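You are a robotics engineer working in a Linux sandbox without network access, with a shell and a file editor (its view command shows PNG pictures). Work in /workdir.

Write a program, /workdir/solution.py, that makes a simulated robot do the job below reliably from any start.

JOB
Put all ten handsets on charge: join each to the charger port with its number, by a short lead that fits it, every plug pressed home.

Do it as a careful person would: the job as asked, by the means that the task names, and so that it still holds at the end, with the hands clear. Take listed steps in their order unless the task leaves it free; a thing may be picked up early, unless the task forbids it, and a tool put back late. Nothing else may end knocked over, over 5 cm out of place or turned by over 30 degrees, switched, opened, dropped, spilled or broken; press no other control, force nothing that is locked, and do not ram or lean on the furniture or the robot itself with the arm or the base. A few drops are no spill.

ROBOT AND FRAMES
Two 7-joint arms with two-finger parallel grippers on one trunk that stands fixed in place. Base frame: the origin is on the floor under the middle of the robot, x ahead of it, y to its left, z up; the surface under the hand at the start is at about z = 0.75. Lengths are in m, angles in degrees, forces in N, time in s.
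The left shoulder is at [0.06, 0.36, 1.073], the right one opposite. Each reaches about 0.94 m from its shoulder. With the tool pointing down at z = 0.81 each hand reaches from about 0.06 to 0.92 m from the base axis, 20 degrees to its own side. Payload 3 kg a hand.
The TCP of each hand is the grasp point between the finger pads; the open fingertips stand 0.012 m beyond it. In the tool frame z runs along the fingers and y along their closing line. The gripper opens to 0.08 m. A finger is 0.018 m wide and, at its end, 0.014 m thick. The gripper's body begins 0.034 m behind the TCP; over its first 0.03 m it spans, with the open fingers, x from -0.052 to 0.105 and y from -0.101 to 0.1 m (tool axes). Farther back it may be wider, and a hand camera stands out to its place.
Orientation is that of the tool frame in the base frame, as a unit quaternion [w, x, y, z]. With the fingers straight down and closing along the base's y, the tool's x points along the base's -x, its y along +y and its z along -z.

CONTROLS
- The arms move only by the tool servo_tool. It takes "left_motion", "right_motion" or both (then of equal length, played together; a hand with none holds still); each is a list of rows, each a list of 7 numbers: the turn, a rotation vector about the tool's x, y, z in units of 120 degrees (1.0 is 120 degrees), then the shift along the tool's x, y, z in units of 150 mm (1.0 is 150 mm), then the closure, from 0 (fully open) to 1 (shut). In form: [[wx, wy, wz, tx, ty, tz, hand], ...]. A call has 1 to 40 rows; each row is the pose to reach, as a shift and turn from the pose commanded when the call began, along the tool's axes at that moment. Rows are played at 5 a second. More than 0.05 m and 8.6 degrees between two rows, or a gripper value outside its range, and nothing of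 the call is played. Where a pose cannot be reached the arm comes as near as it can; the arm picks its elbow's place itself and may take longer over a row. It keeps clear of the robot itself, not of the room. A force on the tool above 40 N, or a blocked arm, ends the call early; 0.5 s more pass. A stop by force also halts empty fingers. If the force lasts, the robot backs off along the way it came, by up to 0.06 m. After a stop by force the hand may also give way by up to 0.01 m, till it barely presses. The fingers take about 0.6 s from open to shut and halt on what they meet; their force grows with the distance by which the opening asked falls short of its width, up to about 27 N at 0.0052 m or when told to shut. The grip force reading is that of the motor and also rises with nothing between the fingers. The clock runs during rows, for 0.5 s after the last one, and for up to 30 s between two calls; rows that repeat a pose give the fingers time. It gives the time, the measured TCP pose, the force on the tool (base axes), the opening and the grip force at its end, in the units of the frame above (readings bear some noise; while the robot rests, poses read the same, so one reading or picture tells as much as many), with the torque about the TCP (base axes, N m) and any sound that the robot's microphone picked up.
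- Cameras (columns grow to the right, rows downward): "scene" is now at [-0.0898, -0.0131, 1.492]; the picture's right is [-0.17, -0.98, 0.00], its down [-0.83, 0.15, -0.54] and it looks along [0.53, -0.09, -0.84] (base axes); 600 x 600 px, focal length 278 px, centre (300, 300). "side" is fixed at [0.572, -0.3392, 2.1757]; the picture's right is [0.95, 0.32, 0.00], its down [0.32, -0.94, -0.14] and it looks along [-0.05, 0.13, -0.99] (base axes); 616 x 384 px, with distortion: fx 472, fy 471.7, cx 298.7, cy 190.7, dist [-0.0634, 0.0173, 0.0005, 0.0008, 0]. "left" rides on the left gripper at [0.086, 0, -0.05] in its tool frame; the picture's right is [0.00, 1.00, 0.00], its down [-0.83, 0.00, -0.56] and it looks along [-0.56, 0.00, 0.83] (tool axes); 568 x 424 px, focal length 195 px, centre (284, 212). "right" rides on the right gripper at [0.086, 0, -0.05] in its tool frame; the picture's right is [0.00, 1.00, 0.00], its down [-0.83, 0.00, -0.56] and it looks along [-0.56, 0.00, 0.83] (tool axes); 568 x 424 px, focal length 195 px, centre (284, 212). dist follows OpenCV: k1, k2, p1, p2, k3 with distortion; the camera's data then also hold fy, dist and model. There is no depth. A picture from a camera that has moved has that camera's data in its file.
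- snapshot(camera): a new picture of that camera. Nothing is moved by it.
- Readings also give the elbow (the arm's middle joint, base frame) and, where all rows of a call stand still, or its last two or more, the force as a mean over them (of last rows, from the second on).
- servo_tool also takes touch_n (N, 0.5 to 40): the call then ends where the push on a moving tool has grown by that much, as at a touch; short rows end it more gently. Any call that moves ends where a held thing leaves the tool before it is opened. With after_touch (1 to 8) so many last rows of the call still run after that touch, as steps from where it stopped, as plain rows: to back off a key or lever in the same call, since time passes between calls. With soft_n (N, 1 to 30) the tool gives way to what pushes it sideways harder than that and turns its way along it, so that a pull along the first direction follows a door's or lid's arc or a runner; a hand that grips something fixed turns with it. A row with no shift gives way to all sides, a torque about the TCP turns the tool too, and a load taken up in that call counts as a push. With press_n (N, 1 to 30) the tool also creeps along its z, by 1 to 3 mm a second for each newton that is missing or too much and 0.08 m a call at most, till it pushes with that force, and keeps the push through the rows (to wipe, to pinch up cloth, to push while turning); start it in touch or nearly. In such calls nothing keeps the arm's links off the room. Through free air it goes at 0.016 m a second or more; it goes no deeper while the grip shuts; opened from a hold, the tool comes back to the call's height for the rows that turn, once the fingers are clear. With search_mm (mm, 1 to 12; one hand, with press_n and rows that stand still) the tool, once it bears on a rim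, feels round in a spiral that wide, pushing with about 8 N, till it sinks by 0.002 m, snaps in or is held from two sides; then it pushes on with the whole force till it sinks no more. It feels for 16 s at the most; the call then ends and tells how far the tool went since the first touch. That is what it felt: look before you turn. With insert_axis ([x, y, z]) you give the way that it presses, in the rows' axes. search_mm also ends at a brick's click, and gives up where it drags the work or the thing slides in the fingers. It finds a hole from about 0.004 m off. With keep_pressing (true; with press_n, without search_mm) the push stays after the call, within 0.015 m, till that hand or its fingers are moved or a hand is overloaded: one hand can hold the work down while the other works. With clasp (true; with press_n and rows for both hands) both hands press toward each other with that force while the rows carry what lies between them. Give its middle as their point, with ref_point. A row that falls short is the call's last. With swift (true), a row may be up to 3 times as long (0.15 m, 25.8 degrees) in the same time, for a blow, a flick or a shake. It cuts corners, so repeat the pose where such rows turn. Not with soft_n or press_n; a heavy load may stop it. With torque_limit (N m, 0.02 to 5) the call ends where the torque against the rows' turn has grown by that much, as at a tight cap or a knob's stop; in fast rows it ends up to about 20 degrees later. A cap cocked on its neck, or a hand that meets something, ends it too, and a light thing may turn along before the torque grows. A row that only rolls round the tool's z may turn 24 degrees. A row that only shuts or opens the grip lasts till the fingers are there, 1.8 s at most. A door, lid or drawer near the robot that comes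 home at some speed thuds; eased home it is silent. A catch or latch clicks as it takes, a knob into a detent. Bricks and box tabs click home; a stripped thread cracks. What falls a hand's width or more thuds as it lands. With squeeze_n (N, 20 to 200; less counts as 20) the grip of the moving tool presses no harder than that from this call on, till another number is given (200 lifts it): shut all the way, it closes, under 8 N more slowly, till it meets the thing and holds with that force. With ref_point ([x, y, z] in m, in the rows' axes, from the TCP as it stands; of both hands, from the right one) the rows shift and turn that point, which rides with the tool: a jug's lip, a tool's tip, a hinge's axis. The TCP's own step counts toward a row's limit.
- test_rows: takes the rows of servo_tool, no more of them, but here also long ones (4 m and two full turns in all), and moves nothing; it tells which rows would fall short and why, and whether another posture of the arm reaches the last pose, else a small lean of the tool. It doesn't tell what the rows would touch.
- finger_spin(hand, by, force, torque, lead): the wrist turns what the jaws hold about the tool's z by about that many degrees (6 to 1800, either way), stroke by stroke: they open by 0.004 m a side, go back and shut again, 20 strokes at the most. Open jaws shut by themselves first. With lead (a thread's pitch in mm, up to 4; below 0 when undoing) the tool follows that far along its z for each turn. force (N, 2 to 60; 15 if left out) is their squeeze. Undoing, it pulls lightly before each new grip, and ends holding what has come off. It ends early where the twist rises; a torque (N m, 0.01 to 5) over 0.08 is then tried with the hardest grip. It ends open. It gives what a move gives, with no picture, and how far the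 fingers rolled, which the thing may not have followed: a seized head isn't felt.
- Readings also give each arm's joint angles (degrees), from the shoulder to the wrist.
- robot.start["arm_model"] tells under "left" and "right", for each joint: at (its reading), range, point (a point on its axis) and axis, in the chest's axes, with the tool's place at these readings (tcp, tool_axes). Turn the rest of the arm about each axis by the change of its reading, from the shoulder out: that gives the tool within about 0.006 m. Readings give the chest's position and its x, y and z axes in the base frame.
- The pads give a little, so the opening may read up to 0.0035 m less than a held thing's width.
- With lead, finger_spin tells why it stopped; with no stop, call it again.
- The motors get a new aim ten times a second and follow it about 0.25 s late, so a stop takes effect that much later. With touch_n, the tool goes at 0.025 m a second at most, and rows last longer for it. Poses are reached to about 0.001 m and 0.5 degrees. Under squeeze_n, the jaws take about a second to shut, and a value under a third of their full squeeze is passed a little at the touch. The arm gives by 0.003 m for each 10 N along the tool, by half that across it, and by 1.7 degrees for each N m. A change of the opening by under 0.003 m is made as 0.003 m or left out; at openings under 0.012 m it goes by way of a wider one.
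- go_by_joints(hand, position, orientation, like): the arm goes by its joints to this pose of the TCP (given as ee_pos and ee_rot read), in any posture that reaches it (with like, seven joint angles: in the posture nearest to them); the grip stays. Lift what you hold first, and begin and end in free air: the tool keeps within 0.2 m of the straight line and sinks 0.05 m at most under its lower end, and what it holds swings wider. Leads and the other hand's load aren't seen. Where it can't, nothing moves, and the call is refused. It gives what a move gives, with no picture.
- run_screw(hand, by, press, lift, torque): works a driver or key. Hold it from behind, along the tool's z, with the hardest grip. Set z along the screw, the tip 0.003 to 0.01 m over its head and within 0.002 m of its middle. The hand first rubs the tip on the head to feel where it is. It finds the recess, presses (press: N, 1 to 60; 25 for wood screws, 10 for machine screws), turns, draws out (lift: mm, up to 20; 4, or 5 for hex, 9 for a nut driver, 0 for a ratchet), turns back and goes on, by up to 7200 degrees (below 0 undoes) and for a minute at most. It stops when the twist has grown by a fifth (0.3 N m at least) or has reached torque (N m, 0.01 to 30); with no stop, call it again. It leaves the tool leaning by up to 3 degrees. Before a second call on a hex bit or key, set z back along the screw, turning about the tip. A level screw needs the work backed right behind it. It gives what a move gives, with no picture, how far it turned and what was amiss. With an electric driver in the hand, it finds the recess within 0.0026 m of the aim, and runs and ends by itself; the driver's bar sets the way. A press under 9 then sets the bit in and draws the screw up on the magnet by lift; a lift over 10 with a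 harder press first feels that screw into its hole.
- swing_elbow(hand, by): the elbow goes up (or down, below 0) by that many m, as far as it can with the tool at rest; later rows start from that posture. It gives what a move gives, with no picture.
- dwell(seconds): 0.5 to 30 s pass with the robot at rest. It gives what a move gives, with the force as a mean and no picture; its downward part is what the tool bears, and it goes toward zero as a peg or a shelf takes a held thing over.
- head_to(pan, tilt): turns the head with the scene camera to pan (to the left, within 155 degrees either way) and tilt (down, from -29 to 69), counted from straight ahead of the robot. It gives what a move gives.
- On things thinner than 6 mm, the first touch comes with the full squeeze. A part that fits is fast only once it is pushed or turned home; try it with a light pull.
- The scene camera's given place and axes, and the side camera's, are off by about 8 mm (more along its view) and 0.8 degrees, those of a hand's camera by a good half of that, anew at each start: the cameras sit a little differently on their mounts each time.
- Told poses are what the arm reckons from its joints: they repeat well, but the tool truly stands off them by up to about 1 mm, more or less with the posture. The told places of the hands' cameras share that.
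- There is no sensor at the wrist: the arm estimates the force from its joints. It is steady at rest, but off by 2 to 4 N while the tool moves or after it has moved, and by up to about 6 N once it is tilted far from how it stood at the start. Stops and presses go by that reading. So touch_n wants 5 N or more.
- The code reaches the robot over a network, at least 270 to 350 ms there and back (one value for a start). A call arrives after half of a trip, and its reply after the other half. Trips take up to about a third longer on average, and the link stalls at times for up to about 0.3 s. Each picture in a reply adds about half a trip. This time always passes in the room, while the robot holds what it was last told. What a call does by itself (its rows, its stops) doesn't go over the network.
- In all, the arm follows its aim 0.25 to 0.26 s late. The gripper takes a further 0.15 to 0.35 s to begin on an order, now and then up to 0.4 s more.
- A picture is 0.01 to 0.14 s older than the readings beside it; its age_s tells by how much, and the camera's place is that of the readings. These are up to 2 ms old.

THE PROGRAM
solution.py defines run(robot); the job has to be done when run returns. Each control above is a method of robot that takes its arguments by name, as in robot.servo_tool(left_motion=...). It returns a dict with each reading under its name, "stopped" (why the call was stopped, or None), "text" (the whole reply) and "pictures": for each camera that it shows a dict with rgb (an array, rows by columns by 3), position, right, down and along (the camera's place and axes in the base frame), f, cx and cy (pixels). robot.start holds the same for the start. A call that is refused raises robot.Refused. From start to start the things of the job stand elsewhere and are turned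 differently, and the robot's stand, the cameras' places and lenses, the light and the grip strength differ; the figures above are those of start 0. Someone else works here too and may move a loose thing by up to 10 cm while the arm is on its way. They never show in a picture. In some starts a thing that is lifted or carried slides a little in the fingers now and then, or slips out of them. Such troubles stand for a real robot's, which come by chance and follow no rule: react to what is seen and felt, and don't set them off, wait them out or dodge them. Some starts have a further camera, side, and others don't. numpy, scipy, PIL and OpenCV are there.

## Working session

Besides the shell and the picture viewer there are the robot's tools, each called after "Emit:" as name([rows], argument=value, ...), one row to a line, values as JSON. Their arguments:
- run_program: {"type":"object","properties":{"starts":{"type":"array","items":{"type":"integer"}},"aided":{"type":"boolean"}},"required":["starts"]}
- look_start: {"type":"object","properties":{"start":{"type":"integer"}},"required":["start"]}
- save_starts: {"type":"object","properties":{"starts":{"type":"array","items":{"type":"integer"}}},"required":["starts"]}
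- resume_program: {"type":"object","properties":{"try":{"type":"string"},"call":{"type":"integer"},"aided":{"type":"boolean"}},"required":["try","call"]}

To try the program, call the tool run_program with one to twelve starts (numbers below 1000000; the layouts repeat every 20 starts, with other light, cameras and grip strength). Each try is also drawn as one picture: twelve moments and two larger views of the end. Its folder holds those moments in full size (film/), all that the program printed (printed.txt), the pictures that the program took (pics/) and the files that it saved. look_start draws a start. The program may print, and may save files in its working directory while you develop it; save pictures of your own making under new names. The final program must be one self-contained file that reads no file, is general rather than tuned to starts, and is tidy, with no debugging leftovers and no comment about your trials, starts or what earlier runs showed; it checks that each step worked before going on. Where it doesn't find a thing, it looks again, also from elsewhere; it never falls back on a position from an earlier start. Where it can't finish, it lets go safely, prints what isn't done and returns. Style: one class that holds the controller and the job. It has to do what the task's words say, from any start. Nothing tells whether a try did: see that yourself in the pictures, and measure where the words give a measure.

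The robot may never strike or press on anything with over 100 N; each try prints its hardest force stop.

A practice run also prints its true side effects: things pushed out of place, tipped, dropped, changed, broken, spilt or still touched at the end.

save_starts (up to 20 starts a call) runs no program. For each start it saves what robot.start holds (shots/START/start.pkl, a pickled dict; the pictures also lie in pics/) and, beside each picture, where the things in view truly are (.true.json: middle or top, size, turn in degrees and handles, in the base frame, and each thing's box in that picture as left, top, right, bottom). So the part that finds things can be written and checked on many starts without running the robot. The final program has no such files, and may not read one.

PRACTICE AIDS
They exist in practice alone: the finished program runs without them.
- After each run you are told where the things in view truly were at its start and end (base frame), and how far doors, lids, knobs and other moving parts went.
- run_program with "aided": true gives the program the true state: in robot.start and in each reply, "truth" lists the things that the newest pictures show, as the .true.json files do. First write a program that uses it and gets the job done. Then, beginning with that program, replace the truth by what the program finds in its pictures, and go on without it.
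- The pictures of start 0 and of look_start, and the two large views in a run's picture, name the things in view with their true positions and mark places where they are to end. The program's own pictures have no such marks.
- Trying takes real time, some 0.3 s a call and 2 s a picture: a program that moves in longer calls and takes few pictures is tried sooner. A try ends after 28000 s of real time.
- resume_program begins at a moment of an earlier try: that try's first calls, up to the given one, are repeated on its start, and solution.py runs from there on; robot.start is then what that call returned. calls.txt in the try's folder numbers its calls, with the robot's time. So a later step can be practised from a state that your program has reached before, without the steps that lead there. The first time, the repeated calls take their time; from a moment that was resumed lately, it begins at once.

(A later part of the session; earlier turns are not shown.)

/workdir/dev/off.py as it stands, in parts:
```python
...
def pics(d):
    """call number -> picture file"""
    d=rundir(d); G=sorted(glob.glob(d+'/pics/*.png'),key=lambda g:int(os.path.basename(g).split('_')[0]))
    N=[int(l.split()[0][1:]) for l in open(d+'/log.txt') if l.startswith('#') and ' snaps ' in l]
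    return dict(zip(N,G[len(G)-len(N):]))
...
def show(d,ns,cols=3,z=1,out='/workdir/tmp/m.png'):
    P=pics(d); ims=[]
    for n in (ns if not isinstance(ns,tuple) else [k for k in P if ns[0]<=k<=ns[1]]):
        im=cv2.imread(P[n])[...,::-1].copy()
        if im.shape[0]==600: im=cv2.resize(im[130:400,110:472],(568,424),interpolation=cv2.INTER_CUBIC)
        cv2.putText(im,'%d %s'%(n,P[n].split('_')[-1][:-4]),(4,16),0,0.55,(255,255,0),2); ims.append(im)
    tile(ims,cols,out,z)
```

```bash
cd /workdir; cat src/b_vision.py src/c_kin.py
```

```text
# ---------------------------------------------------------------- vision

def project(view, points):
    q = (np.asarray(points) - view.p) @ view.R
    return q[..., :2] / np.maximum(q[..., 2:], 1e-3) * view.f + view.c


def remounted(view, mount):
    """The view as it truly is, given its camera's shift and turn from the told place."""
    p, R = view.told
    return Thing(**{**vars(view), 'p': p + R @ mount[:3], 'R': R @ Rotation.from_rotvec(mount[3:]).as_matrix()})


def sample(image, pixels, border=0):
    flat = np.asarray(pixels, np.float32).reshape(-1, 2)
    padded = np.resize(flat, (-(-len(flat) // 1024), 1024, 2))
    values = cv2.remap(image, padded, None, cv2.INTER_LINEAR, borderValue=(border,) * 4)
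    return values.reshape(-1, *image.shape[2:])[:len(flat)].reshape(pixels.shape[:-1] + image.shape[2:])


def find_pads(rgb):
    """Pixel centres of the two dark finger pads against a plain ground, or None."""
    grey = cv2.GaussianBlur(rgb.astype(np.float32).mean(2), (0, 0), 0.7)
    top, blobs, square = 245, [], np.ones((5, 5))
    for left, right in ((120, 250), (318, 448)):
        window = grey[top:372, left:right]
        smooth = cv2.blur(window, (15, 15))
        core = np.unravel_index(smooth.argmin(), smooth.shape)
        dark = window < 0.6 * smooth[core] + 0.4 * np.median(window)
        labels = cv2.connectedComponents(cv2.morphologyEx(dark.astype(np.uint8), cv2.MORPH_OPEN, square))[1]
        blob = cv2.morphologyEx((labels == labels[core]).astype(np.uint8), cv2.MORPH_CLOSE, square)
        rows, columns = np.nonzero(blob)
        blobs.append((columns.mean() + left, rows.mean() + top, len(rows)))
    (u0, v0, n0), (u1, v1, n1) = blobs
    sound = abs(v0 - v1) < 6 and abs(n0 - n1) < 0.15 * n0 and 0.033 < n0 / (u1 - u0) ** 2 < 0.056
    return np.array([[u0, v0], [u1, v1]]) if sound else None


def plan_view(view, low, high, z, step):
    """The picture laid flat on the plane at height z: rows run along x, columns along y."""
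    xs, ys = np.arange(low[0], high[0], step), np.arange(low[1], high[1], step)
    points = grid(xs, ys, [z]).reshape(len(xs), len(ys), 3)
    pixels = project(view, points).astype(np.float32)
    rgb = cv2.remap(view.rgb, pixels, None, cv2.INTER_CUBIC)
    seen = cv2.remap(view.clear, pixels, None, cv2.INTER_NEAREST) > 0
    return Thing(rgb=rgb, seen=seen, points=points, low=np.array(low[:2], float), step=step, eye=view.p)


def at(plan, image, points, border=0):
    return sample(image, ((points[..., :2] - plan.low) / plan.step)[..., ::-1], border)


def mark_leads(plan):
    """Give the plan its marks: how white, how black and how unlike the table each point is."""
    rgb = plan.rgb.copy()
    rgb[~plan.seen] = np.median(rgb[plan.seen], 0)
    scale = plan.step / 0.002
    ground = cv2.medianBlur(cv2.resize(rgb, None, fx=scale, fy=scale, interpolation=cv2.INTER_AREA), 29)
    ground = np.log(cv2.resize(ground.astype(np.float32), rgb.shape[1::-1]) + 8)
    change = np.log(cv2.GaussianBlur(rgb.astype(np.float32), (0, 0), 0.6) + 8) - ground
    bluer = change[..., 2] - change[..., :2].mean(2)
    black = np.clip((np.clip(bluer, 0, 0.3) * 0.8 - change.mean(2) - 0.3) / 0.45, 0, 1)
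    light = np.clip((change[..., 2] + 0.2) / 0.2, 0, 1)
    reach = np.ones((round(0.025 / plan.step) | 1,) * 2)
    peak = cv2.dilate(cv2.GaussianBlur(bluer * light * plan.seen, (0, 0), 0.0012 / plan.step), reach)
    neutral = np.clip((bluer / np.clip(cv2.blur(peak, reach.shape), 0.09, 0.3) - 0.25) / 0.5, 0, 1)
    white = neutral * light
    plan.marks = np.dstack([white, black, np.maximum(neutral, black)]) * plan.seen[..., None].astype(np.float32)


def plug_pattern(kind, on_edge, colour):
    """Sample points (along, across; from the middle of the body) and their weight for each mark. Seen aslant, a
    plug shows its sides: so also how far each point then moves outward, and how high over the middle it lies."""
    length, width, thick, tip, tip_width, tip_thick = np.array(PLUGS[kind]) * 1000
    if on_edge:
        width, thick, tip_width, tip_thick = thick, width, tip_thick, tip_width
    end, half, tip_half, own = length / 2, width / 2, tip_width / 2, COLOURS.index(colour)

    def band(u0, u1, v0, v1, mark, weight, spread, lift=(0, 0)):
        us = np.linspace(u0, u1, max(2, round((u1 - u0) / 3.5) + 1))
        vs = np.linspace(v0, v1, max(2, round((v1 - v0) / 2.5) + 1))
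        points = grid(us, np.r_[-vs, vs])
        weights = np.tile(np.eye(3)[mark] * weight / len(points), (len(points), 1))
        return points / 1000, weights, np.sign(points) * spread / 2000, np.ones_like(points) * lift / 2000

    parts = [band(1 - end, end - 1, 0.5, half - 0.7, own, 0.35, (0, 0), (thick, thick)),
             band(1 - end, end - 1, half - 2, half - 0.7, own, 0.3, (0, thick), (thick, 0)),
             band(0.7 - end, 2.5 - end, 0.5, half - 0.7, own, 0.08, (thick, 0)),
             band(-end - 22, -end - 1, 0.1, 0.7, own, 0.15, (0, 0)),
             band(end + 1, end + tip - 0.7, 0.1, max(tip_half - 1, 0.3), 2, 0.12, (tip_thick, 0)),
             band(-end, end, half + 0.7, half + 3, own, -0.6, (0, thick)),
             band(-end - 6, -end - 0.7, 3.5, max(half, 5), own, -0.3, (thick, 0)),
             band(-end - 22, -end - 8, 4.5, 7, own, -0.1, (0, 0)),
             band(end + tip + 0.7, end + tip + 4, 0.1, half, own, -0.25, (tip_thick, 0)),
             band(end + 0.7, end + tip, tip_half + 1.5, half + 2, own, -0.1, (thick, tip_thick))]
    return [np.vstack(column) for column in zip(*parts)]


def placed(poses, offsets):
    """Where points given along and across a thing lie, for each of its poses (x, y, heading in degrees)."""
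    c, s = np.cos(np.radians(poses[:, 2:])), np.sin(np.radians(poses[:, 2:]))
    u, v = offsets[..., 0], offsets[..., 1]
    return np.stack([poses[:, :1] + c * u - s * v, poses[:, 1:2] + s * u + c * v], -1)


def shapes_of(colours):
    return [(kind, on_edge, colour) for colour in colours for kind in (colour, 'wide') for on_edge in (False, True)]


def find_plugs(plan, shapes, least=0.5):
    """The plugs of these shapes (kind, on edge, colour) in a marked plan, best match first."""
    found = []
    stride, size = round(0.003 / plan.step), round(0.005 / plan.step) | 1
    for kind, on_edge, colour in shapes:
        offsets, weights, spread, lift = plug_pattern(kind, on_edge, colour)
        height = PLUGS[kind][1 if on_edge else 2] / 2

        def rate(poses):
            slant = (poses[:, :2] - plan.eye[:2]) / (plan.eye[2] - TABLE)
            own_slant = placed(np.c_[0 * slant, -poses[:, 2]], slant[:, None])
            points = placed(poses, offsets + spread * np.abs(own_slant) + lift * own_slant)
            points = points + slant[:, None] * (height + TABLE - plan.points[0, 0, 2])
            return at(plan, plan.marks, points).reshape(len(poses), -1) @ weights.ravel()

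        solid = cv2.blur(plan.marks[..., COLOURS.index(colour)], (size, size))[::stride, ::stride]
        seeds = plan.points[::stride, ::stride][solid > 0.55][:1500, :2]
        if not len(seeds):
            continue
        poses = [np.c_[seeds, np.full(len(seeds), yaw)] for yaw in range(0, 360, 15)]
        poses, scores = np.vstack(poses), np.concatenate([rate(p) for p in poses])
        for _ in range(16):
            if not len(poses) or scores.max() < least - 0.15:
                break
            pose = poses[scores.argmax()]
            far = np.linalg.norm(poses[:, :2] - pose[:2], axis=1) > 0.008
            poses, scores = poses[far], scores[far]
            trials = [pose, pose + [0, 0, 180]]
            for reach in (1.5, 1.5, 0.7, 0.3):
                moves = grid(*[np.arange(-2, 3)] * 3) * [0.001, 0.001, 3] * reach
                trials = [(t + moves)[rate(t + moves).argmax()] for t in trials]
            results = rate(np.array(trials))
            x, y, yaw = trials[results.argmax()]
            middle = np.array([x, y, TABLE + height])
            found.append(Thing(kind=kind, on_edge=on_edge, colour=colour, score=results.max(), yaw=yaw % 360,
                               middle=middle, face=middle + heading(yaw) * PLUGS[kind][0] / 2, plan=plan))
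    kept = []
    for plug in sorted(found, key=lambda p: -p.score):
        if plug.score > least and all(np.linalg.norm(plug.middle - k.middle) > 0.011 for k in kept):
            plug.cable = follow_cable(plan, plug)
            kept.append(plug)
    return kept


def follow_cable(plan, plug):
    """Poses (x, y, heading) every CABLE_STEP along the cable from a plug's rear, as far as it can be followed."""
    mark = np.ascontiguousarray(plan.marks[..., COLOURS.index(plug.colour)])
    ahead = np.arange(1, 7) * 0.002
    line, flanks = grid(ahead, [0]), grid(ahead, [-0.005, 0.005])
    rear = plug.middle - heading(plug.yaw) * (PLUGS[plug.kind][0] / 2 + 0.004)
    pose, path, misses = np.array([*rear[:2], plug.yaw + 180]), [], 0
    bends = np.arange(-30, 31, 5)
    while len(path) < 45 and misses < 3:
        poses = pose + np.outer(bends, [0, 0, 1])
        scores = at(plan, mark, placed(poses, line)).mean(1) - 0.5 * at(plan, mark, placed(poses, flanks)).mean(1)
        best = (scores - 0.004 * np.abs(bends)).argmax()
        pose = poses[best] + heading(poses[best, 2]) * CABLE_STEP
        misses = misses + 1 if scores[best] < 0.22 else 0
        path.append(pose)
    return np.reshape(path[:len(path) - misses], (-1, 3))


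def course(plug):
    """Points on the bench along a plug and its cable."""
    points = np.vstack([plug.face[:2], plug.middle[:2], plug.cable[:, :2]])
    return np.c_[points, np.full(len(points), TABLE)]


def distances(points, others):
    """How far each point lies from the nearest of the others, seen from above."""
    return np.linalg.norm(points[:, None, :2] - others[:, :2], axis=2).min(1, initial=1.0)


def clutter(plan, grip):
    """How much lies under the open fingers at a grip, or between them beside what they are to take."""
    p, R = grip.pose
    across = np.arange(0.0005, grip.opening / 2 + 0.018, 0.001)
    offsets = grid(np.arange(-0.011, 0.0115, 0.001), np.r_[-across[::-1], across], [0.008])
    own = (abs(offsets[:, 1]) < grip.opening / 2 + 0.001) & (abs(offsets @ R.T @ grip.across) < grip.half + 0.005)
    marks = (at(plan, plan.marks, p + offsets @ R.T)[:, 2] * ~own).reshape(23, -1)
    return 14 * max(0, cv2.blur(marks, (4, 4)).max() - 0.4) + np.clip(marks - 0.3, 0, 1).sum() / 31


def table_likeness(plan):
    """1 where the plan is about as light and as yellow as the table, 0 where it is far darker or greyer."""
    log = np.log(cv2.GaussianBlur(plan.rgb.astype(np.float32), (0, 0), 1.0) + 8)
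    light, yellow = log.mean(2), log[..., :2].mean(2) - log[..., 2]
    ahead = plan.seen & (np.abs(plan.points[..., :2] - [0.48, -0.1]) < [0.2, 0.35]).all(2)
    table = ahead & (light > np.median(light[ahead]))
    return np.minimum(np.clip((light - np.median(light[table]) + 0.8) / 0.35, 0, 1),
                      np.clip((yellow - np.median(yellow[table]) + 0.18) / 0.1, 0, 1))


def find_charger(view):
    """Rough (x, y, heading in degrees) of the middle of the row of ports: a dark bar on the light table."""
    plan = plan_view(view, (0.1, -0.7), (0.9, 0.5), (TABLE + PORT_Z) / 2, 0.002)
    light = table_likeness(plan)
    end = PITCH * (COUNT - 1) / 2 + 0.025
    along, deep = np.linspace(-end + 0.01, end - 0.01, 16), [-0.02, -0.008, 0.004]
    pairs = [(grid([-0.045, -0.034], along), grid([-0.022, 0.008], along))]
    pairs += [(grid(deep, [s * (end + 0.006), s * (end + 0.03)]), grid(deep, [s * (end - 0.006), s * (end - 0.03)]))
              for s in (-1, 1)]

    def rate(poses):
        steps = np.array([at(plan, light, placed(poses, outer)).mean(1) - at(plan, light, placed(poses, inner)).mean(1)
                          for outer, inner in pairs])
        return steps.min(0) + 0.5 * steps.mean(0)

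    poses = grid(np.arange(0.3, 0.7, 0.006), np.arange(-0.35, 0.15, 0.008), np.arange(-12, 13, 3))
    poses = poses[rate(poses).argmax()] + grid(*[np.arange(-4, 5)] * 3) * [0.0015, 0.002, 0.5]
    scores = rate(poses)
    return poses[scores.argmax()] if scores.max() > 0.7 else None


def hole_plan(view, low, high, z, kind):
    """A plan whose score tells how much darker a hole of this kind would be there than each of its four sides."""
    plan = plan_view(view, low, high, z, 0.0004)
    light = np.log(plan.rgb.max(2).astype(np.float32) + 12)
    half_x, half_y = np.array(HOLES[kind]) / 2
    x, y = np.meshgrid(*[np.arange(-24, 25) * plan.step] * 2, indexing='ij')

    def mean(area):
        return cv2.filter2D(light, -1, area.astype(np.float32) / area.sum())

    sides = [mean((s * u > a) & (s * u < a + 0.0016) & (np.abs(v) < b))
             for u, v, a, b in ((x, y, half_x, 0.7 * half_y), (y, x, half_y, 0.8 * half_x)) for s in (-1, 1)]
    inside = mean((np.abs(x) < half_x - 0.0004) & (np.abs(y) < half_y - 0.0005))
    score = 0.6 * np.min(sides, 0) + 0.4 * np.mean(sides, 0) - inside
    plan.score = cv2.GaussianBlur(score, (0, 0), 1.5) * plan.seen
    return plan


def best_hole(plan, point, reach):
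    """The best scoring point of a hole plan within reach of point, and its score (0 on the window's border)."""
    offsets = grid(*[np.linspace(-reach, reach, 41)] * 2)
    scores = at(plan, plan.score, point[:2] + offsets)
    offset = offsets[scores.argmax()]
    return np.r_[point[:2] + offset, plan.points[0, 0, 2]], scores.max() * (np.abs(offset).max() < reach)


def port_row():
    return np.c_[np.zeros(COUNT), PITCH * ((COUNT - 1) / 2 - np.arange(COUNT))]


def find_ports(view, rough):
    """Sightings (index, point) of the charger's ports near a rough (x, y, heading)."""
    plan = hole_plan(view, rough[:2] - [0.08, 0.22], rough[:2] + [0.08, 0.22], PORT_Z, 'wide')
    blurred = cv2.GaussianBlur(np.clip(plan.score, 0, 0.3), (0, 0), 2)
    poses = rough + grid(np.arange(-0.012, 0.0125, 0.001), np.arange(-0.018, 0.0185, 0.001), np.arange(-5, 5.1, 0.25))
    rows = placed(poses, port_row())
    row = rows[at(plan, blurred, rows).sum(1).argmax()]
    holes = [best_hole(plan, point, 0.003) for point in row]
    return [(i, point) for i, (point, score) in enumerate(holes) if score > 0.08]


# ---------------------------------------------------------------- arms

HAND_POINTS = np.vstack([box_points(*box) for box in HAND_BOXES])


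def finger_points(opening):
    return grid([-0.009, 0.009], np.outer([-1, 1], opening / 2 + np.array([0, 0.016])).ravel(), [-0.03, -0.01, 0.012])


def arm_chain(model, chest, side):
    axes = np.array(model['axis'], float)
    return Thing(side=side, at=np.radians(model['at']), limits=np.array(model['range'], float),
                 points=np.array(model['point']) + chest, axes=axes / np.linalg.norm(axes, axis=1)[:, None],
                 tcp=np.array(model['tcp']) + chest, R=np.array(model['tool_axes'], float).T)


def forward(arm, q):
    """The tool's pose, and each joint's point and axis, at the joint angles q (radians)."""
    R, t, points, axes = np.eye(3), np.zeros(3), [], []
    for point, axis, change in zip(arm.points, arm.axes, q - arm.at):
        points.append(R @ point + t)
        axes.append(R @ axis)
        R = R @ cv2.Rodrigues(axis * change)[0]
        t = points[-1] - R @ point
    return R @ arm.tcp + t, R @ arm.R, np.array(points), np.array(axes)


def swing(arm, p):
    """How far the arm is swung toward the other one when its tool is at p, in degrees."""
    return np.degrees(np.arctan2(arm.side * (arm.points[0, 1] - p[1]), p[0] - arm.points[0, 0]))


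def tilt_and_yaw(arm, pose):
    """The tool's tilt (a rotation vector) and its camera's heading, wound the way that the wrist must wind."""
    p, R = pose
    tilt = Rotation.align_vectors([R[:, 2]], [-Z])[0]
    x, y, _ = tilt.inv().apply(R[:, 0])
    return np.r_[tilt.as_rotvec(), wound(np.degrees(np.arctan2(y, x)), arm.side * (135 - swing(arm, p)))]


def posture(arm, pose):
    """The elbow-up joint angles (degrees) and joint points for a tool pose, or None where there are none."""
    p, R = pose
    swung = swing(arm, p)
    q = np.radians([0.8 * swung, 0, 0.2 * swung, 130, 0, 55, arm.side * tilt_and_yaw(arm, pose)[3] - 180 + swung])
    for _ in range(25):
        tcp, axes_now, points, axes = forward(arm, q)
        miss = np.r_[p - tcp, 0.3 * cv2.Rodrigues(R @ axes_now.T)[0].ravel()]
        if np.linalg.norm(miss) < 5e-4:
            return wound(np.degrees(q), arm.limits.mean(1)), points
        J = np.vstack([np.cross(axes, tcp - points).T, 0.3 * axes.T])
        step = J.T @ np.linalg.solve(J @ J.T + 2e-4 * np.eye(6), miss)
        q = q + step * min(1, 0.4 / np.abs(step).max())
    return None


def route(arm, start, via, end, step=0.046):
    """Evenly spaced poses from start through the points via to end, turning the way that the wrist allows."""
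    points = np.array([start[0], *via, end[0]])
    gone = np.r_[0, np.cumsum(np.linalg.norm(np.diff(points, axis=0), axis=1))]
    first, last = tilt_and_yaw(arm, start), tilt_and_yaw(arm, end)
    degrees = np.linalg.norm(np.r_[np.degrees(last - first)[:3], last[3] - first[3]])
    way = []
    for share in np.linspace(0, 1, int(max(gone[-1] / step, degrees / 7.6)) + 2)[1:]:
        *tilt, yaw = first + (last - first) * share
        way.append((np.array([np.interp(share * gone[-1], gone, column) for column in points.T]),
                    Rotation.from_rotvec(tilt).as_matrix() @ tool(yaw)))
    return way
```

```bash
cd /workdir; cat dev/dbg.py dev/j4.py dev/off.py dev/lg.sh dev/mk.sh tmp/x3.py; ls runs | tail -8
```

```text
import pickle, time, functools, traceback
def brief(a):
    if isinstance(a, Thing):
        if hasattr(a, 'score'): return '<%s %s%s %.2f (%.4f,%.4f) %d c%d>' % (a.colour[0], a.kind, ' edge' * a.on_edge, a.score, *a.face[:2], a.yaw, len(a.cable))
        if hasattr(a, 'number'): return '<slot %d>' % a.number
        if hasattr(a, 'along'): return '<held %s face %s w %.4f>' % (a.kind, np.round(a.face, 4), a.width)
        return '<>'
    if isinstance(a, (list, tuple)): return '[' + ' '.join(map(brief, a)) + ']'
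    if isinstance(a, np.ndarray):
        if a.shape == (3, 3): return 'R(yaw %d z %s)' % (np.degrees(np.arctan2(a[1, 0], a[0, 0])), np.round(a[:, 2], 2))
        return str(np.round(a, 4))
    if isinstance(a, float): return '%.3f' % a
    return '' if callable(a) else str(a)
class Dbg(ChargingJob):
    TRACED = 'survey scan look_closely pick fetch take_lead choose_plug hand_over press_home plug_in_wide find_free_end plug_in_small recover lay_anew lay_out seat_wide set_down inspect'.split()
    def __init__(s, robot):
        s.logf = open('log.txt', 'w'); s.n = 0; s.t0 = time.time(); s.stack = []; s.truth = []
        super().__init__(robot)
        for name in s.TRACED:
            if hasattr(s, name): setattr(s, name, s.traced(name, getattr(s, name)))
    def traced(s, name, f):
        def g(*a, **k):
            if name in ('plug_in_wide', 'plug_in_small', 'seat_wide', 'press_home'): s.save()
            s.log('>' * (len(s.stack) + 1), name, brief(a)); s.stack.append(name)
            try: r = f(*a, **k)
            except Setback as e:
                if not hasattr(e, 'seen'): e.seen = 1; s.log('!!! SETBACK in', name, e)
                raise
            finally: s.stack.pop()
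            if r is not None and r is not True or name in ('pick', 'hand_over'): s.log('<' * (len(s.stack) + 1), name, brief(r), brief(list(s.held.values())))
            return r
        return g
    def save(s):
        light = lambda p: Thing(**{**vars(p), 'plan': None})
        d = {k: getattr(s, k) for k in ('opening', 'held', 'mount', 'origin', 'yaw', 'slots')}
        d['loose'] = {z: [light(p) for p in P] for z, P in s.loose.items()}; d['arms'] = s.arms
        pickle.dump(d, open('s%04d.pkl' % s.n, 'wb'))
    def log(s, *a):
        with np.printoptions(precision=4, suppress=True, linewidth=200):
            print(*a, file=s.logf, flush=True)
    limit = 1e9
    def call(s, control, **kw):
        if s.state['t'] > s.limit: raise RuntimeError('too long')
        r = super().call(control, **kw); s.n += 1
        hs = [h for h in HANDS if h + '_motion' in kw or kw.get('hand') == h]
        txt = r.get('text', '')
        extra = [l.replace('tool went since the first touch','') for l in txt.split('\n') if 'heard' in l or 'first touch' in l or 'search' in l or 'short' in l[:60] or 'reach' in l[:80]]
        s.log('#%d t=%.1f r=%d %s' % (s.n, s.state['t'], time.time() - s.t0, control[:5]),
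              *['%s=%s' % (k[:5], len(v) if 'motion' in k else v) for k, v in kw.items() if k not in ('position', 'orientation', 'like', 'insert_axis')],
              *['| p=%s w=%.4f F=%s q=%s' % (s.state[h + '_ee_pos'], s.width(h), s.state[h + '_force'], np.round(s.state[h + '_joint angles']).astype(int).tolist()) for h in hs],
              'STOP ' + r['stopped'].replace('stopped in row','').replace('; the commanded pose is now the measured one','').replace('it sank and bears again, or is held from two sides','sank') if r.get('stopped') else '', *extra)
        if r.get('truth'): s.truth = r['truth']
        return r
    PEEK = False
    def move(s, ways, **k):
        super().move(ways, **k)
        if s.PEEK and any(0.001 < s.width(h) < 0.02 for h in HANDS) and not all(len(w) == 1 and np.allclose(w[0][0], s.pose(h)[0], atol=0.002) and s.opening[h] == 0 and not s.held[h] for h, w in ways.items()) and s.stack[-1] in s.PEEK:
            s.peek('scene', *[h for h in HANDS if s.pose(h)[0][2] < 1.2])
    def press_home(s, hand, hole, yaw):
        s.peek(hand); return super().press_home(hand, hole, yaw)
    def peek(s, *cams):
        for c in cams:
            r = s.call('snapshot', camera=c)
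            T = [t for t in r.get('truth') or [] if t['centre'][2] > 0.758 and 'plug' in t['name'] and s.PEEK]
            if T: s.log('    TRUTH', *['%s %s y%s t%s;' % (t['name'][:7], t['centre'], t.get('yaw'), t.get('tilt')) for t in T])
    def look(s, hand):
        v = super().look(hand)
        pickle.dump(dict(vars(v), rgb=None, clear=int(v.clear[:, 100].sum()), tag=s.stack[-1] if s.stack else '', mount=s.mount[hand], origin=s.origin, yaw=s.yaw, truth=s.truth), open('v%04d.pkl' % s.n, 'wb'))
        return v

STATE = None
def verdict(j):
    """truth of standing plugs seen in the newest pictures"""
    T = [t for t in j.truth if 'plug' in t['name'] and t['centre'][2] > 0.775]
    out = []
    for t in sorted(T, key=lambda t: (-round(j.local(np.array(t['centre']))[1] / PITCH - .5), t['centre'][2])):
        u, v, z = j.local(np.array(t['centre']))
        out.append('%d%s:%d/%s' % (round(5.5 - v / PITCH), t['name'][0], round(z * 1000), t.get('tilt')))
    return ' '.join(out)
import builtins
def quiet(*a, **k):
    if not (a and str(a[0]).startswith('handset')): builtins.print(*a, **k)
def run(robot):
    j = Dbg(robot)
    globals()['print'] = quiet
    try:
        if STATE:
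            import base64, zlib
            vars(j).update(pickle.loads(zlib.decompress(base64.b64decode(STATE))))
        else:
            j.survey()
            j.log(j.origin, j.yaw, j.mount, [(s.colour, j.local(s.socket)) for s in j.slots])
        fails = 0
        for slot in j.order():
            if slot.ends_in == 2: continue
            j.limit = j.state['t'] + 600
            j.connect(slot)
            j.peek('right'); j.log('< VERDICT', verdict(j))
            fails += slot.ends_in < 2
            if fails > 0: break
        for hand in HANDS: j.park(hand)
        j.peek('scene'); j.log('< VERDICT', verdict(j))
        j.log('END')
        print([s.ends_in for s in j.slots], round(j.state['t']))
    except Exception:
        j.limit = 1e9
        traceback.print_exc(limit=-2)
        j.peek('left', 'right', 'scene')
import pickle,glob,json,time,sys,os,copy,traceback
exec(''.join(open(f).read() for f in sorted(glob.glob('/workdir/src/[a-y]_*.py')))+open('/workdir/dev/dbg.py').read())
np.set_printoptions(precision=4,suppress=True,linewidth=170)
def rundir(d):
    d=str(d); g=glob.glob(f'/workdir/runs/{d}') or sorted(glob.glob(f'/workdir/runs/{d.zfill(3)}_*')); return g[0]
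def draw(plan,plugs,z=1.0):
    im=plan.rgb.copy(); im[~plan.seen]//=2; im=cv2.resize(im,None,fx=z,fy=z,interpolation=cv2.INTER_CUBIC)
    for p in plugs:
        L,w,t,tip=PLUGS[p.kind][:4]; h=(t if p.on_edge else w)/2+0.002
        o=np.array([[0,h],[tip+0.002,0],[0,-h],[-L,-h],[-L,h]])
        q=((placed(np.array([[*p.face[:2],p.yaw]]),o)[0]-plan.low)/plan.step+0.5)[:,::-1]*z-0.5
        col=(255,0,0) if p.kind=='wide' else (0,0,255)
        cv2.polylines(im,[np.round(q*8).astype(np.int32)],True,col,1,cv2.LINE_AA,3)
        for c in p.cable: cv2.circle(im,tuple(int(v) for v in (c[:2]-plan.low)[::-1]/plan.step*z),1,(0,200,0),-1)
        cv2.putText(im,'%d%s'%(p.score*100,'e' if p.on_edge else ''),tuple(int(v) for v in q[3]+[6,0]),0,0.4,col,1)
    return im
def pics(d):
    """call number -> picture file"""
    d=rundir(d); G=sorted(glob.glob(d+'/pics/*.png'),key=lambda g:int(os.path.basename(g).split('_')[0]))
    N=[int(l.split()[0][1:]) for l in open(d+'/log.txt') if l.startswith('#') and ' snaps ' in l]
    return dict(zip(N,G[len(G)-len(N):]))
def views(d,tag=None,hand=None,n=None):
    out=[]; P=pics(d); d=rundir(d)
    for f in sorted(glob.glob(d+'/v*.pkl')):
        k=int(f[-8:-4])
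        if n is not None and k not in np.atleast_1d(n): continue
        v=Thing(**pickle.load(open(f,'rb'))); v.n=k; v.run=d
        if (tag and v.tag not in tag.split()) or (hand and v.hand!=hand): continue
        v.file=P[k]; v.rgb=cv2.imread(v.file)[...,::-1].copy(); c=np.zeros(v.rgb.shape[:2],np.uint8); c[2:v.clear+2,2:-2]=1; v.clear=c
        out.append(v)
    return out
def job(v=None,start=0):
    j=ChargingJob(Thing(start=pickle.load(open(f'/workdir/shots/{start}/start.pkl','rb'))))
    if v is not None: j.origin,j.yaw=v.origin,v.yaw
    return j
def tile(ims,cols,out='/workdir/tmp/m.png',z=1):
    h=max(i.shape[0] for i in ims);w=max(i.shape[1] for i in ims); W=np.zeros((h*-(-len(ims)//cols),w*cols,3),np.uint8)
    for k,i in enumerate(ims): W[k//cols*h:k//cols*h+i.shape[0],k%cols*w:k%cols*w+i.shape[1]]=i
    cv2.imwrite(out,cv2.resize(W[...,::-1],None,fx=z,fy=z,interpolation=cv2.INTER_AREA if z<1 else cv2.INTER_CUBIC))
def show(d,ns,cols=3,z=1,out='/workdir/tmp/m.png'):
    P=pics(d); ims=[]
    for n in (ns if not isinstance(ns,tuple) else [k for k in P if ns[0]<=k<=ns[1]]):
        im=cv2.imread(P[n])[...,::-1].copy()
        if im.shape[0]==600: im=cv2.resize(im[130:400,110:472],(568,424),interpolation=cv2.INTER_CUBIC)
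        cv2.putText(im,'%d %s'%(n,P[n].split('_')[-1][:-4]),(4,16),0,0.55,(255,255,0),2); ims.append(im)
    tile(ims,cols,out,z)
#!/bin/bash
# short log: dev/lg.sh rundir  (events only)
python3 - "$@" <<'P'
import sys,re
n=0;w=int(sys.argv[2]) if len(sys.argv)>2 else 130;out=[]
for l in open(f'/workdir/runs/{sys.argv[1]}/log.txt'):
    l=l0=l.rstrip()
    if l.startswith('#'):
        n=int(l.split()[0][1:])
        if 'press=' in l:
            m=re.search(r'p=\[[^,]*, [^,]*, ([^\]]*)\]',l); d=re.search(r' : (\[.*?\])',l); out[-1]+=' [%s%.1f%s%s]'%('' if 'searc' in l else 'R',float(m.group(1))*1000,' %.0f,%.0f,%.0f'%tuple(1000*v for v in eval(d.group(1))) if d and 'snap' not in l else '','+' if 'snap' in l else '')
        elif 'STOP' in l or 'heard' in l: out.append('   #%d %s'%(n,re.sub(r' q=\[[^\]]*\]','',l.split('|',1)[-1])[:w]))
        continue
    l=re.sub(r'(\d\.\d\d\d)\d',r'\1',l); l=re.sub(r'[\[\]<>]|(?<=\D)0(?=\.)','',l[3:]).join([l[:3],'']) if 0 else l; l=(lambda x:x)(l.replace(' [None None]','').replace(' 1.090]','').replace(' 0.900]',''))
    if re.match(r'>+ (plug_in_wide|fetch|pick|lay_anew|lay_out|set_down|restage|drag)|!',l):
        l=re.sub(r'^>+ ','',l).replace('plug_in_','').replace('SETBACK in ','')
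        out.append('%d %s'%(n,l[:w]))
    elif re.match(r'<+ (pick|hand_over)',l): out[-1]+=' w'+(re.findall(r' w ([\d.]+)',l0)+['...--'])[0][3:]
print('\n'.join(out))
P
#!/bin/bash
# usage: dev/mk.sh dev/experiment.py [runs/X/sNNNN.pkl]  -> solution.py
cd /workdir; cat src/[a-y]_*.py dev/dbg.py $1 > solution.py
if [ -n "$2" ]; then python3 - "$2" <<'P'
import sys,base64,zlib
s=open('solution.py').read()
open('solution.py','w').write(s.replace('STATE = None','STATE = %r'%base64.b64encode(zlib.compress(open(sys.argv[1],'rb').read())).decode()))
P
fi
python3 -m py_compile solution.py
exec(open('/workdir/dev/off.py').read())
# x3.py run lo hi [tags] : plan views with detections
run=sys.argv[1]; lo,hi=int(sys.argv[2]),int(sys.argv[3]); tag=sys.argv[4] if len(sys.argv)>4 else 'scan'
s=int(run.split('start')[1])%20; ims=[]
for v in views(run,tag):
    if not lo<=v.n<=hi: continue
    j=job(v,s); e=j.local(v.p)
    low,high=(max(FRONT-0.02,e[0]-0.2),e[1]-0.27),(min(BACK,max(FRONT-0.02,e[0]-0.2)+0.28),e[1]+0.27)
    P=j.plugs_in(v,low,high,shapes_of(COLOURS))
    if P: im=draw(P[0].plan,P,1.0)
    else:
        c=np.array([j.place(a,b,0) for a in (low[0],high[0]) for b in (low[1],high[1])]); im=plan_view(v,c.min(0),c.max(0),0.754,0.001).rgb
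    cv2.putText(im,'%d v%.2f'%(v.n,e[1]),(4,16),0,0.55,(255,255,0),2); ims.append(im)
tile(ims[:15],3)
022_start4
023_start4
024_start4
025_start4
026_start10
026_start13
026_start6
026_start7
```

```bash
cd /workdir; for s in 13 6; do echo == $s; dev/lg.sh 026_start$s 90 | cut -c1-200; done
```

```text
== 13
27 wide [<slot 9>]
36 fetch [<b wide 0.81 (0.385,-0.456) 120 c45> left]
   #46  p=[0.5256, -0.4834, 1.0602] w=0.0323 F=[-1.1, 0.8, -0.6]  heard: thud, thud
51 pick [left <b wide 0.71 (0.386,-0.274) 111 c11> w150 w071 [799.1+]
80 pick [left <b black edge 0.84 (0.420,-0.248) 110 c31> w071 w071 [895.1+]
102 wide [<slot 10>]
105 fetch [<w white edge 0.67 (0.345,0.052) 119 c17> left]
111 !!! look_closely the plug is not where it was seen
116 wide [<slot 10>]
123 fetch [<w wide 0.87 (0.665,-0.463) 81 c45> left]
137 pick [left <w wide 0.85 (0.407,-0.091) 69 c22> w153 w071 [800.7+]
166 pick [left <w white 0.78 (0.418,-0.291) 105 c45> w061 w058 [927.7+]
188 wide [<slot 7>]
200 fetch [<b wide 0.76 (0.628,0.042) 263 c45> right]
217 pick [right <b wide 0.85 (0.406,-0.165) 271 c45> w153 w071 [800.7+]
242 pick [left <b black 0.88 (0.439,-0.105) 90 c42> w119 w122 [896.7+]
265 wide [<slot 8>]
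274 pick [right <w wide 0.82 (0.390,-0.034) 296 c16> w153 w071 [801.0+]
301 pick [left <w white 0.93 (0.431,-0.135) 90 c44> w109 w112 [925.8+]
324 wide [<slot 5>]
337 pick [right <b wide 0.82 (0.427,-0.564) 166 c40> w150 w071 [799.2+]
368 lay_anew [<slot 5> -0.090]
   #373  p=[0.4367, -0.0256, 1.1072] w=0.0082 F=[-0.9, 0.8, 0.7]  heard: pop [800.3+]
383 pick [left <b black 0.87 (0.412,-0.010) 151 c15> w102 w102 [904.3 2,5,-3] [R889.2] [885.7 4,-3,0] [890.3 5,-3,-1] [885.7 5,0,0] [892.4 5,-2,-0] [886.5 -2,-6,0]
426 !!! press_home the plug did not go home
427 set_down [right <slot 5>]
439 pick [left <b black edge 0.83 (0.444,-0.068) 25 c5> w071 w075 [893.9+]
462 wide [<slot 6>]
471 pick [right <w wide 0.89 (0.481,0.083) 291 c45> w150 w071 [799.6+]
498 pick [left <w white 0.92 (0.443,-0.058) 86 c43> w112 w112 [924.4+]
521 wide [<slot 2>]
527 fetch [<b wide 0.78 (0.563,-0.495) 78 c45> right]
542 pick [right <b wide 0.82 (0.398,-0.039) 243 c26> w153
   #549  p=[0.4162, -0.1422, 0.8943] w=0.0000 F=[0.9, 1.8, -0.1] STOP  7 (right hand): the held th
549 !!! wide stopped in row 7 (right hand): the held thing left the tool; the commanded pose i
554 wide [<slot 2>]
558 pick [right <b wide 0.84 (0.413,-0.077) 252 c45> w150 w071 [800.8+]
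583 pick [left <b black 0.90 (0.400,0.080) 96 c41> w102 w102 [895.8+]
605 wide [<slot 4>]
617 fetch [<w wide 0.72 (0.584,0.105) 273 c17> right]
633 pick [right <w wide 0.87 (0.401,-0.112) 255 c45> w150 w071 [803.1+]
658 pick [left <w white 0.91 (0.428,0.015) 92 c44> w119 w122 [923.6+]
680 wide [<slot 3>]
688 fetch [<w wide 0.91 (0.719,0.064) 250 c45> right]
705 pick [right <w wide 0.87 (0.400,-0.136) 248 c45> w153
   #712  p=[0.4155, -0.2816, 0.9352] w=0.0000 F=[-0.9, 0.2, -0.2] STOP  9 (right hand): the held t
712 !!! wide stopped in row 9 (right hand): the held thing left the tool; the commanded pose i
717 wide [<slot 3>]
721 fetch [<w wide 0.87 (0.433,-0.246) 279 c45> right]
740 pick [right <w wide 0.87 (0.404,-0.168) 278 c21> w153 w071 [802.7+]
765 pick [left <w white 0.92 (0.427,0.050) 87 c43> w109 w112 [925.3+]
787 wide [<slot 1>]
848 !!! choose_plug no loose white lead was found
853 wide [<slot 1>]
   #884  p=[0.748, 0.0177, 1.0468] w=0.0320 F=[-1.2, -0.2, 0.7] STOP  4 (left hand): the force on 
884 !!! scan stopped in row 4 (left hand): the force on the tool passed its limit at 40 N (the
890 wide [<slot 1>]
   #917  p=[0.7476, 0.0161, 0.9768] w=0.0320 F=[-3.5, 0.1, -0.9] STOP  5 (left hand): the force on
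917 !!! scan stopped in row 5 (left hand): the force on the tool passed its limit at 40 N (the
922 wide [<slot 1>]
   #957  p=[0.7478, -0.5434, 1.0359] w=0.0320 F=[-2.6, 0.4, 2.4] STOP  5 (right hand): the force o
957 !!! scan stopped in row 5 (right hand): the force on the tool passed its limit at 40 N (th
962 wide [<slot 1>]
1008 !!! choose_plug no loose white lead was found
1013 wide [<slot 1>]
   #1052  p=[0.7478, -0.5447, 0.977] w=0.0320 F=[-0.6, 1.2, -0.4] STOP  5 (right hand): the force o
1052 !!! scan stopped in row 5 (right hand): the force on the tool passed its limit at 40 N (th
== 6
26 wide [<slot 9>]
41 fetch [<b wide 0.87 (0.544,0.122) 289 c45> right]
57 pick [right <b wide 0.91 (0.311,-0.063) 297 c17> w152 w073 [801.2+]
82 pick [left <b black 0.87 (0.332,-0.122) 93 c42> w119 w121 [896.3+]
105 wide [<slot 10>]
109 pick [right <w wide 0.87 (0.317,0.017) 302 c45> w152
   #116  p=[0.3153, -0.0779, 0.8812] w=0.0000 F=[0.7, 0.6, -0.6] STOP  7 (right hand): the held th
116 !!! wide stopped in row 7 (right hand): the held thing left the tool; the commanded pose i
121 wide [<slot 10>]
125 pick [right <w wide 0.90 (0.316,-0.012) 310 c16> w152 w073 [801.5+]
150 pick [left <w white 0.85 (0.341,-0.145) 90 c44> w117 w110 [927.3+]
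172 wide [<slot 7>]
187 fetch [<b wide 0.86 (0.315,-0.339) 80 c45> right]
208 pick [right <b wide 0.90 (0.302,-0.064) 250 c25> w152 w073 [806.0 -4,-1,-4] [R801.8+]
235 pick [left <b black 0.83 (0.309,-0.080) 93 c24> w101 w101 [897.8+]
257 wide [<slot 8>]
266 fetch [<w wide 0.88 (0.328,0.097) 288 c45> right]
280 pick [right <w wide 0.92 (0.336,-0.082) 303 c45> w152 w073 [801.2+]
305 pick [left <w white 0.84 (0.330,-0.086) 92 c44> w121 w121 [926.0+]
326 wide [<slot 5>]
333 fetch [<b wide 0.87 (0.460,-0.405) 66 c45> right]
350 pick [right <b wide 0.92 (0.297,-0.038) 237 c22> w152 w073 [806.4 -1,0,-6] [R803.8+]
377 pick [left <b black 0.85 (0.313,0.003) 91 c44> w101 w101 [898.7+]
399 wide [<slot 6>]
408 fetch [<w wide 0.84 (0.453,0.100) 282 c45> right]
424 pick [right <w wide 0.90 (0.306,-0.033) 270 c45> w152 w073 [801.5+]
449 pick [left <w white 0.86 (0.333,-0.018) 90 c44> w119 w121 [926.5+]
471 wide [<slot 2>]
480 fetch [<b wide 0.87 (0.624,-0.427) 67 c45> right]
494 fetch [<b wide 0.64 (0.514,-0.459) 21 c3> right]
508 fetch [<b wide 0.80 (0.457,-0.468) 19 c45> right]
522 fetch [<b wide 0.78 (0.427,-0.478) 13 c45> right]
533 fetch [<b wide 0.76 (0.422,-0.485) 11 c45> right]
538 !!! look_closely the plug is not where it was seen
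543 wide [<slot 2>]
553 fetch [<b wide 0.74 (0.422,-0.485) 10 c45> right]
568 fetch [<b wide 0.84 (0.415,-0.504) 357 c45> right]
573 !!! look_closely the plug is not where it was seen
578 wide [<slot 2>]
585 fetch [<b wide 0.81 (0.416,-0.504) 357 c45> right]
600 fetch [<b wide 0.75 (0.411,-0.506) 350 c45> right]
611 fetch [<b black 0.79 (0.425,-0.535) 3 c45> right]
622 fetch [<b wide 0.81 (0.409,-0.496) 354 c45> right]
627 !!! look_closely the plug is not where it was seen
632 wide [<slot 2>]
639 fetch [<b wide edge 0.88 (0.404,-0.528) 0 c45> right]
654 fetch [<b wide 0.81 (0.408,-0.497) 353 c45> right]
669 fetch [<b wide 0.63 (0.401,-0.502) 340 c45> right]
```

```bash
cd /workdir; python3 - <<'E'
exec(open('/workdir/dev/off.py').read())
P=pics('026_start13'); print([k for k in P if k<60])
show('026_start13',[k for k in P if 27<=k<=50],cols=3)
E
sed -n '/^#27 /,/^#50 /p' runs/026_start13/log.txt | cut -c1-220
```

```text
[2, 3, 5, 9, 11, 13, 15, 20, 22, 25, 27, 33, 36, 40, 48, 51, 56]
#27 t=45.3 r=43 snaps camer=left 
[ 0.5311 -0.2039  0.    ] -0.05105188351408807 {'left': array([ 0.0012, -0.0032,  0.0033,  0.0032, -0.0028, -0.0002]), 'right': array([ 0.0057, -0.0005,  0.0032,  0.0034, -0.0012,  0.0016])} [('white', array([0.0769, 0.1
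> plug_in_wide [<slot 9>]
>> take_lead [left black]
>>> choose_plug [black -1]
>>>> scan [front 0]
#28 t=48.3 r=46 servo left_=3 | p=[0.6247, -0.0879, 1.0601] w=0.0799 F=[-2.1, -1.1, -0.1] q=[31, 47, 10, 48, 2, 97, 38] 
#29 t=51.6 r=48 go_by hand=left | p=[0.3603, 0.3998, 1.3999] w=0.0799 F=[1.1, -0.4, 0.2] q=[-5, -34, -2, 101, -1, 113, -56] 
#30 t=55.4 r=51 servo right=11 | p=[0.494, -0.1039, 1.0606] w=0.0326 F=[-1.1, -0.5, -1.2] q=[-3, 4, 31, 113, 7, 81, 26] 
#31 t=57.2 r=52 go_by hand=right | p=[0.4937, -0.1039, 1.0607] w=0.0326 F=[-0.4, -0.1, -1.2] q=[19, 4, 8, 113, 9, 81, 24] 
#32 t=58.8 r=54 servo right=3 | p=[0.4958, -0.1045, 0.944] w=0.0326 F=[-1.2, 0.3, 1.1] q=[23, 12, 4, 121, 9, 66, 22] 
#33 t=58.8 r=54 snaps camer=right 
<<<< scan [<w white 0.85 (0.4289,-0.0132) 297 c28> <w wide 0.83 (0.3913,-0.0325) 297 c16> <w wide 0.75 (0.4820,0.0827) 291 c10> <w white edge 0.68 (0.3458,0.0527) 119 c16>] [None None]
>>>> scan [right front 0]
#34 t=64.9 r=59 servo right=12 | p=[0.5233, -0.4823, 1.0606] w=0.0326 F=[0.0, 0.8, 1.2] q=[2, 1, -15, 117, -4, 82, -12] 
#35 t=67.0 r=61 servo right=3 | p=[0.5248, -0.4851, 0.9337] w=0.0326 F=[-0.8, 0.7, 0.4] q=[1, 10, -15, 125, -3, 65, -12] 
#36 t=67.0 r=62 snaps camer=right 
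<<<< scan [<w white 0.85 (0.4137,-0.3587) 89 c45> <b black 0.83 (0.4225,-0.4368) 120 c45> <b wide 0.81 (0.3857,-0.4564) 120 c45> <w wide 0.79 (0.3712,-0.3580) 90 c45> <b wide 0.78 (0.5632,-0.4945) 78 c45> <b black edge 0
<<< choose_plug <b wide 0.81 (0.3857,-0.4564) 120 c45> [None None]
>>> fetch [<b wide 0.81 (0.3857,-0.4564) 120 c45> left]
>>>> look_closely [right <b wide 0.81 (0.3857,-0.4564) 120 c45> <>]
#37 t=76.8 r=73 servo right=19 | p=[0.4243, -0.5236, 1.0597] w=0.0326 F=[0.5, 1.1, 0.0] q=[8, -29, -30, 146, -16, 61, -127] 
#38 t=78.6 r=74 go_by hand=right | p=[0.4244, -0.5235, 1.0598] w=0.0326 F=[-0.5, 1.0, 1.9] q=[-21, -25, -3, 146, -1, 59, -139] 
#39 t=80.6 r=75 servo right=5 | p=[0.4239, -0.5242, 0.838] w=0.0326 F=[-0.1, -0.4, 1.0] q=[-18, 5, -6, 156, 1, 19, -141] 
#40 t=80.6 r=76 snaps camer=right 
<<<< look_closely <b wide 0.66 (0.3910,-0.4680) 120 c45> [None None]
#41 t=84.1 r=79 servo right=4 | p=[0.4234, -0.5282, 0.7831] w=0.0167 F=[-0.6, 0.9, 1.2] q=[-20, 16, -3, 154, 5, 10, -144] 
#42 t=86.3 r=80 servo touch=14 right=7 | p=[0.4247, -0.527, 0.7635] w=0.0167 F=[-0.7, -0.2, 2.1] q=[-21, 20, -2, 153, 5, 7, -144] 
#43 t=87.8 r=82 servo right=1 | p=[0.4247, -0.527, 0.7636] w=0.0014 F=[-0.7, -0.1, 2.1] q=[-21, 20, -2, 153, 5, 7, -144] 
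#44 t=90.4 r=86 servo right=9 | p=[0.415, -0.3479, 0.7983] w=0.0014 F=[0.4, -0.6, 0.7] q=[1, 9, 0, 163, -1, 9, -113] 
#45 t=91.8 r=88 servo right=1 | p=[0.4151, -0.348, 0.7984] w=0.0163 F=[0.3, -0.3, 0.8] q=[1, 9, 1, 163, -1, 9, -113] 
>>>> scan [right front]
#46 t=97.2 r=93 servo right=22 | p=[0.5256, -0.4834, 1.0602] w=0.0323 F=[-1.1, 0.8, -0.6] q=[-17, 1, 4, 116, -4, 82, -12]  heard: thud, thud
#47 t=98.6 r=94 servo right=3 | p=[0.5237, -0.4836, 0.9343] w=0.0323 F=[-0.9, 0.5, 0.9] q=[-17, 10, 3, 125, -6, 65, -10] 
#48 t=98.6 r=95 snaps camer=right 
<<<< scan [<b black edge 0.79 (0.6030,-0.5041) 77 c45> <b wide 0.78 (0.5633,-0.4947) 77 c45>] [None None]
>>> choose_plug [black -1]
>>>> scan [front 0]
#49 t=104.3 r=99 servo right=12 | p=[0.4961, -0.105, 1.0594] w=0.0323 F=[-0.9, 0.3, -0.6] q=[5, 4, 23, 113, 8, 81, 25] 
#50 t=105.7 r=100 servo right=3 | p=[0.4949, -0.1044, 0.9436] w=0.0323 F=[-0.4, 0.3, 1.9] q=[3, 13, 26, 121, 4, 65, 26] 
```

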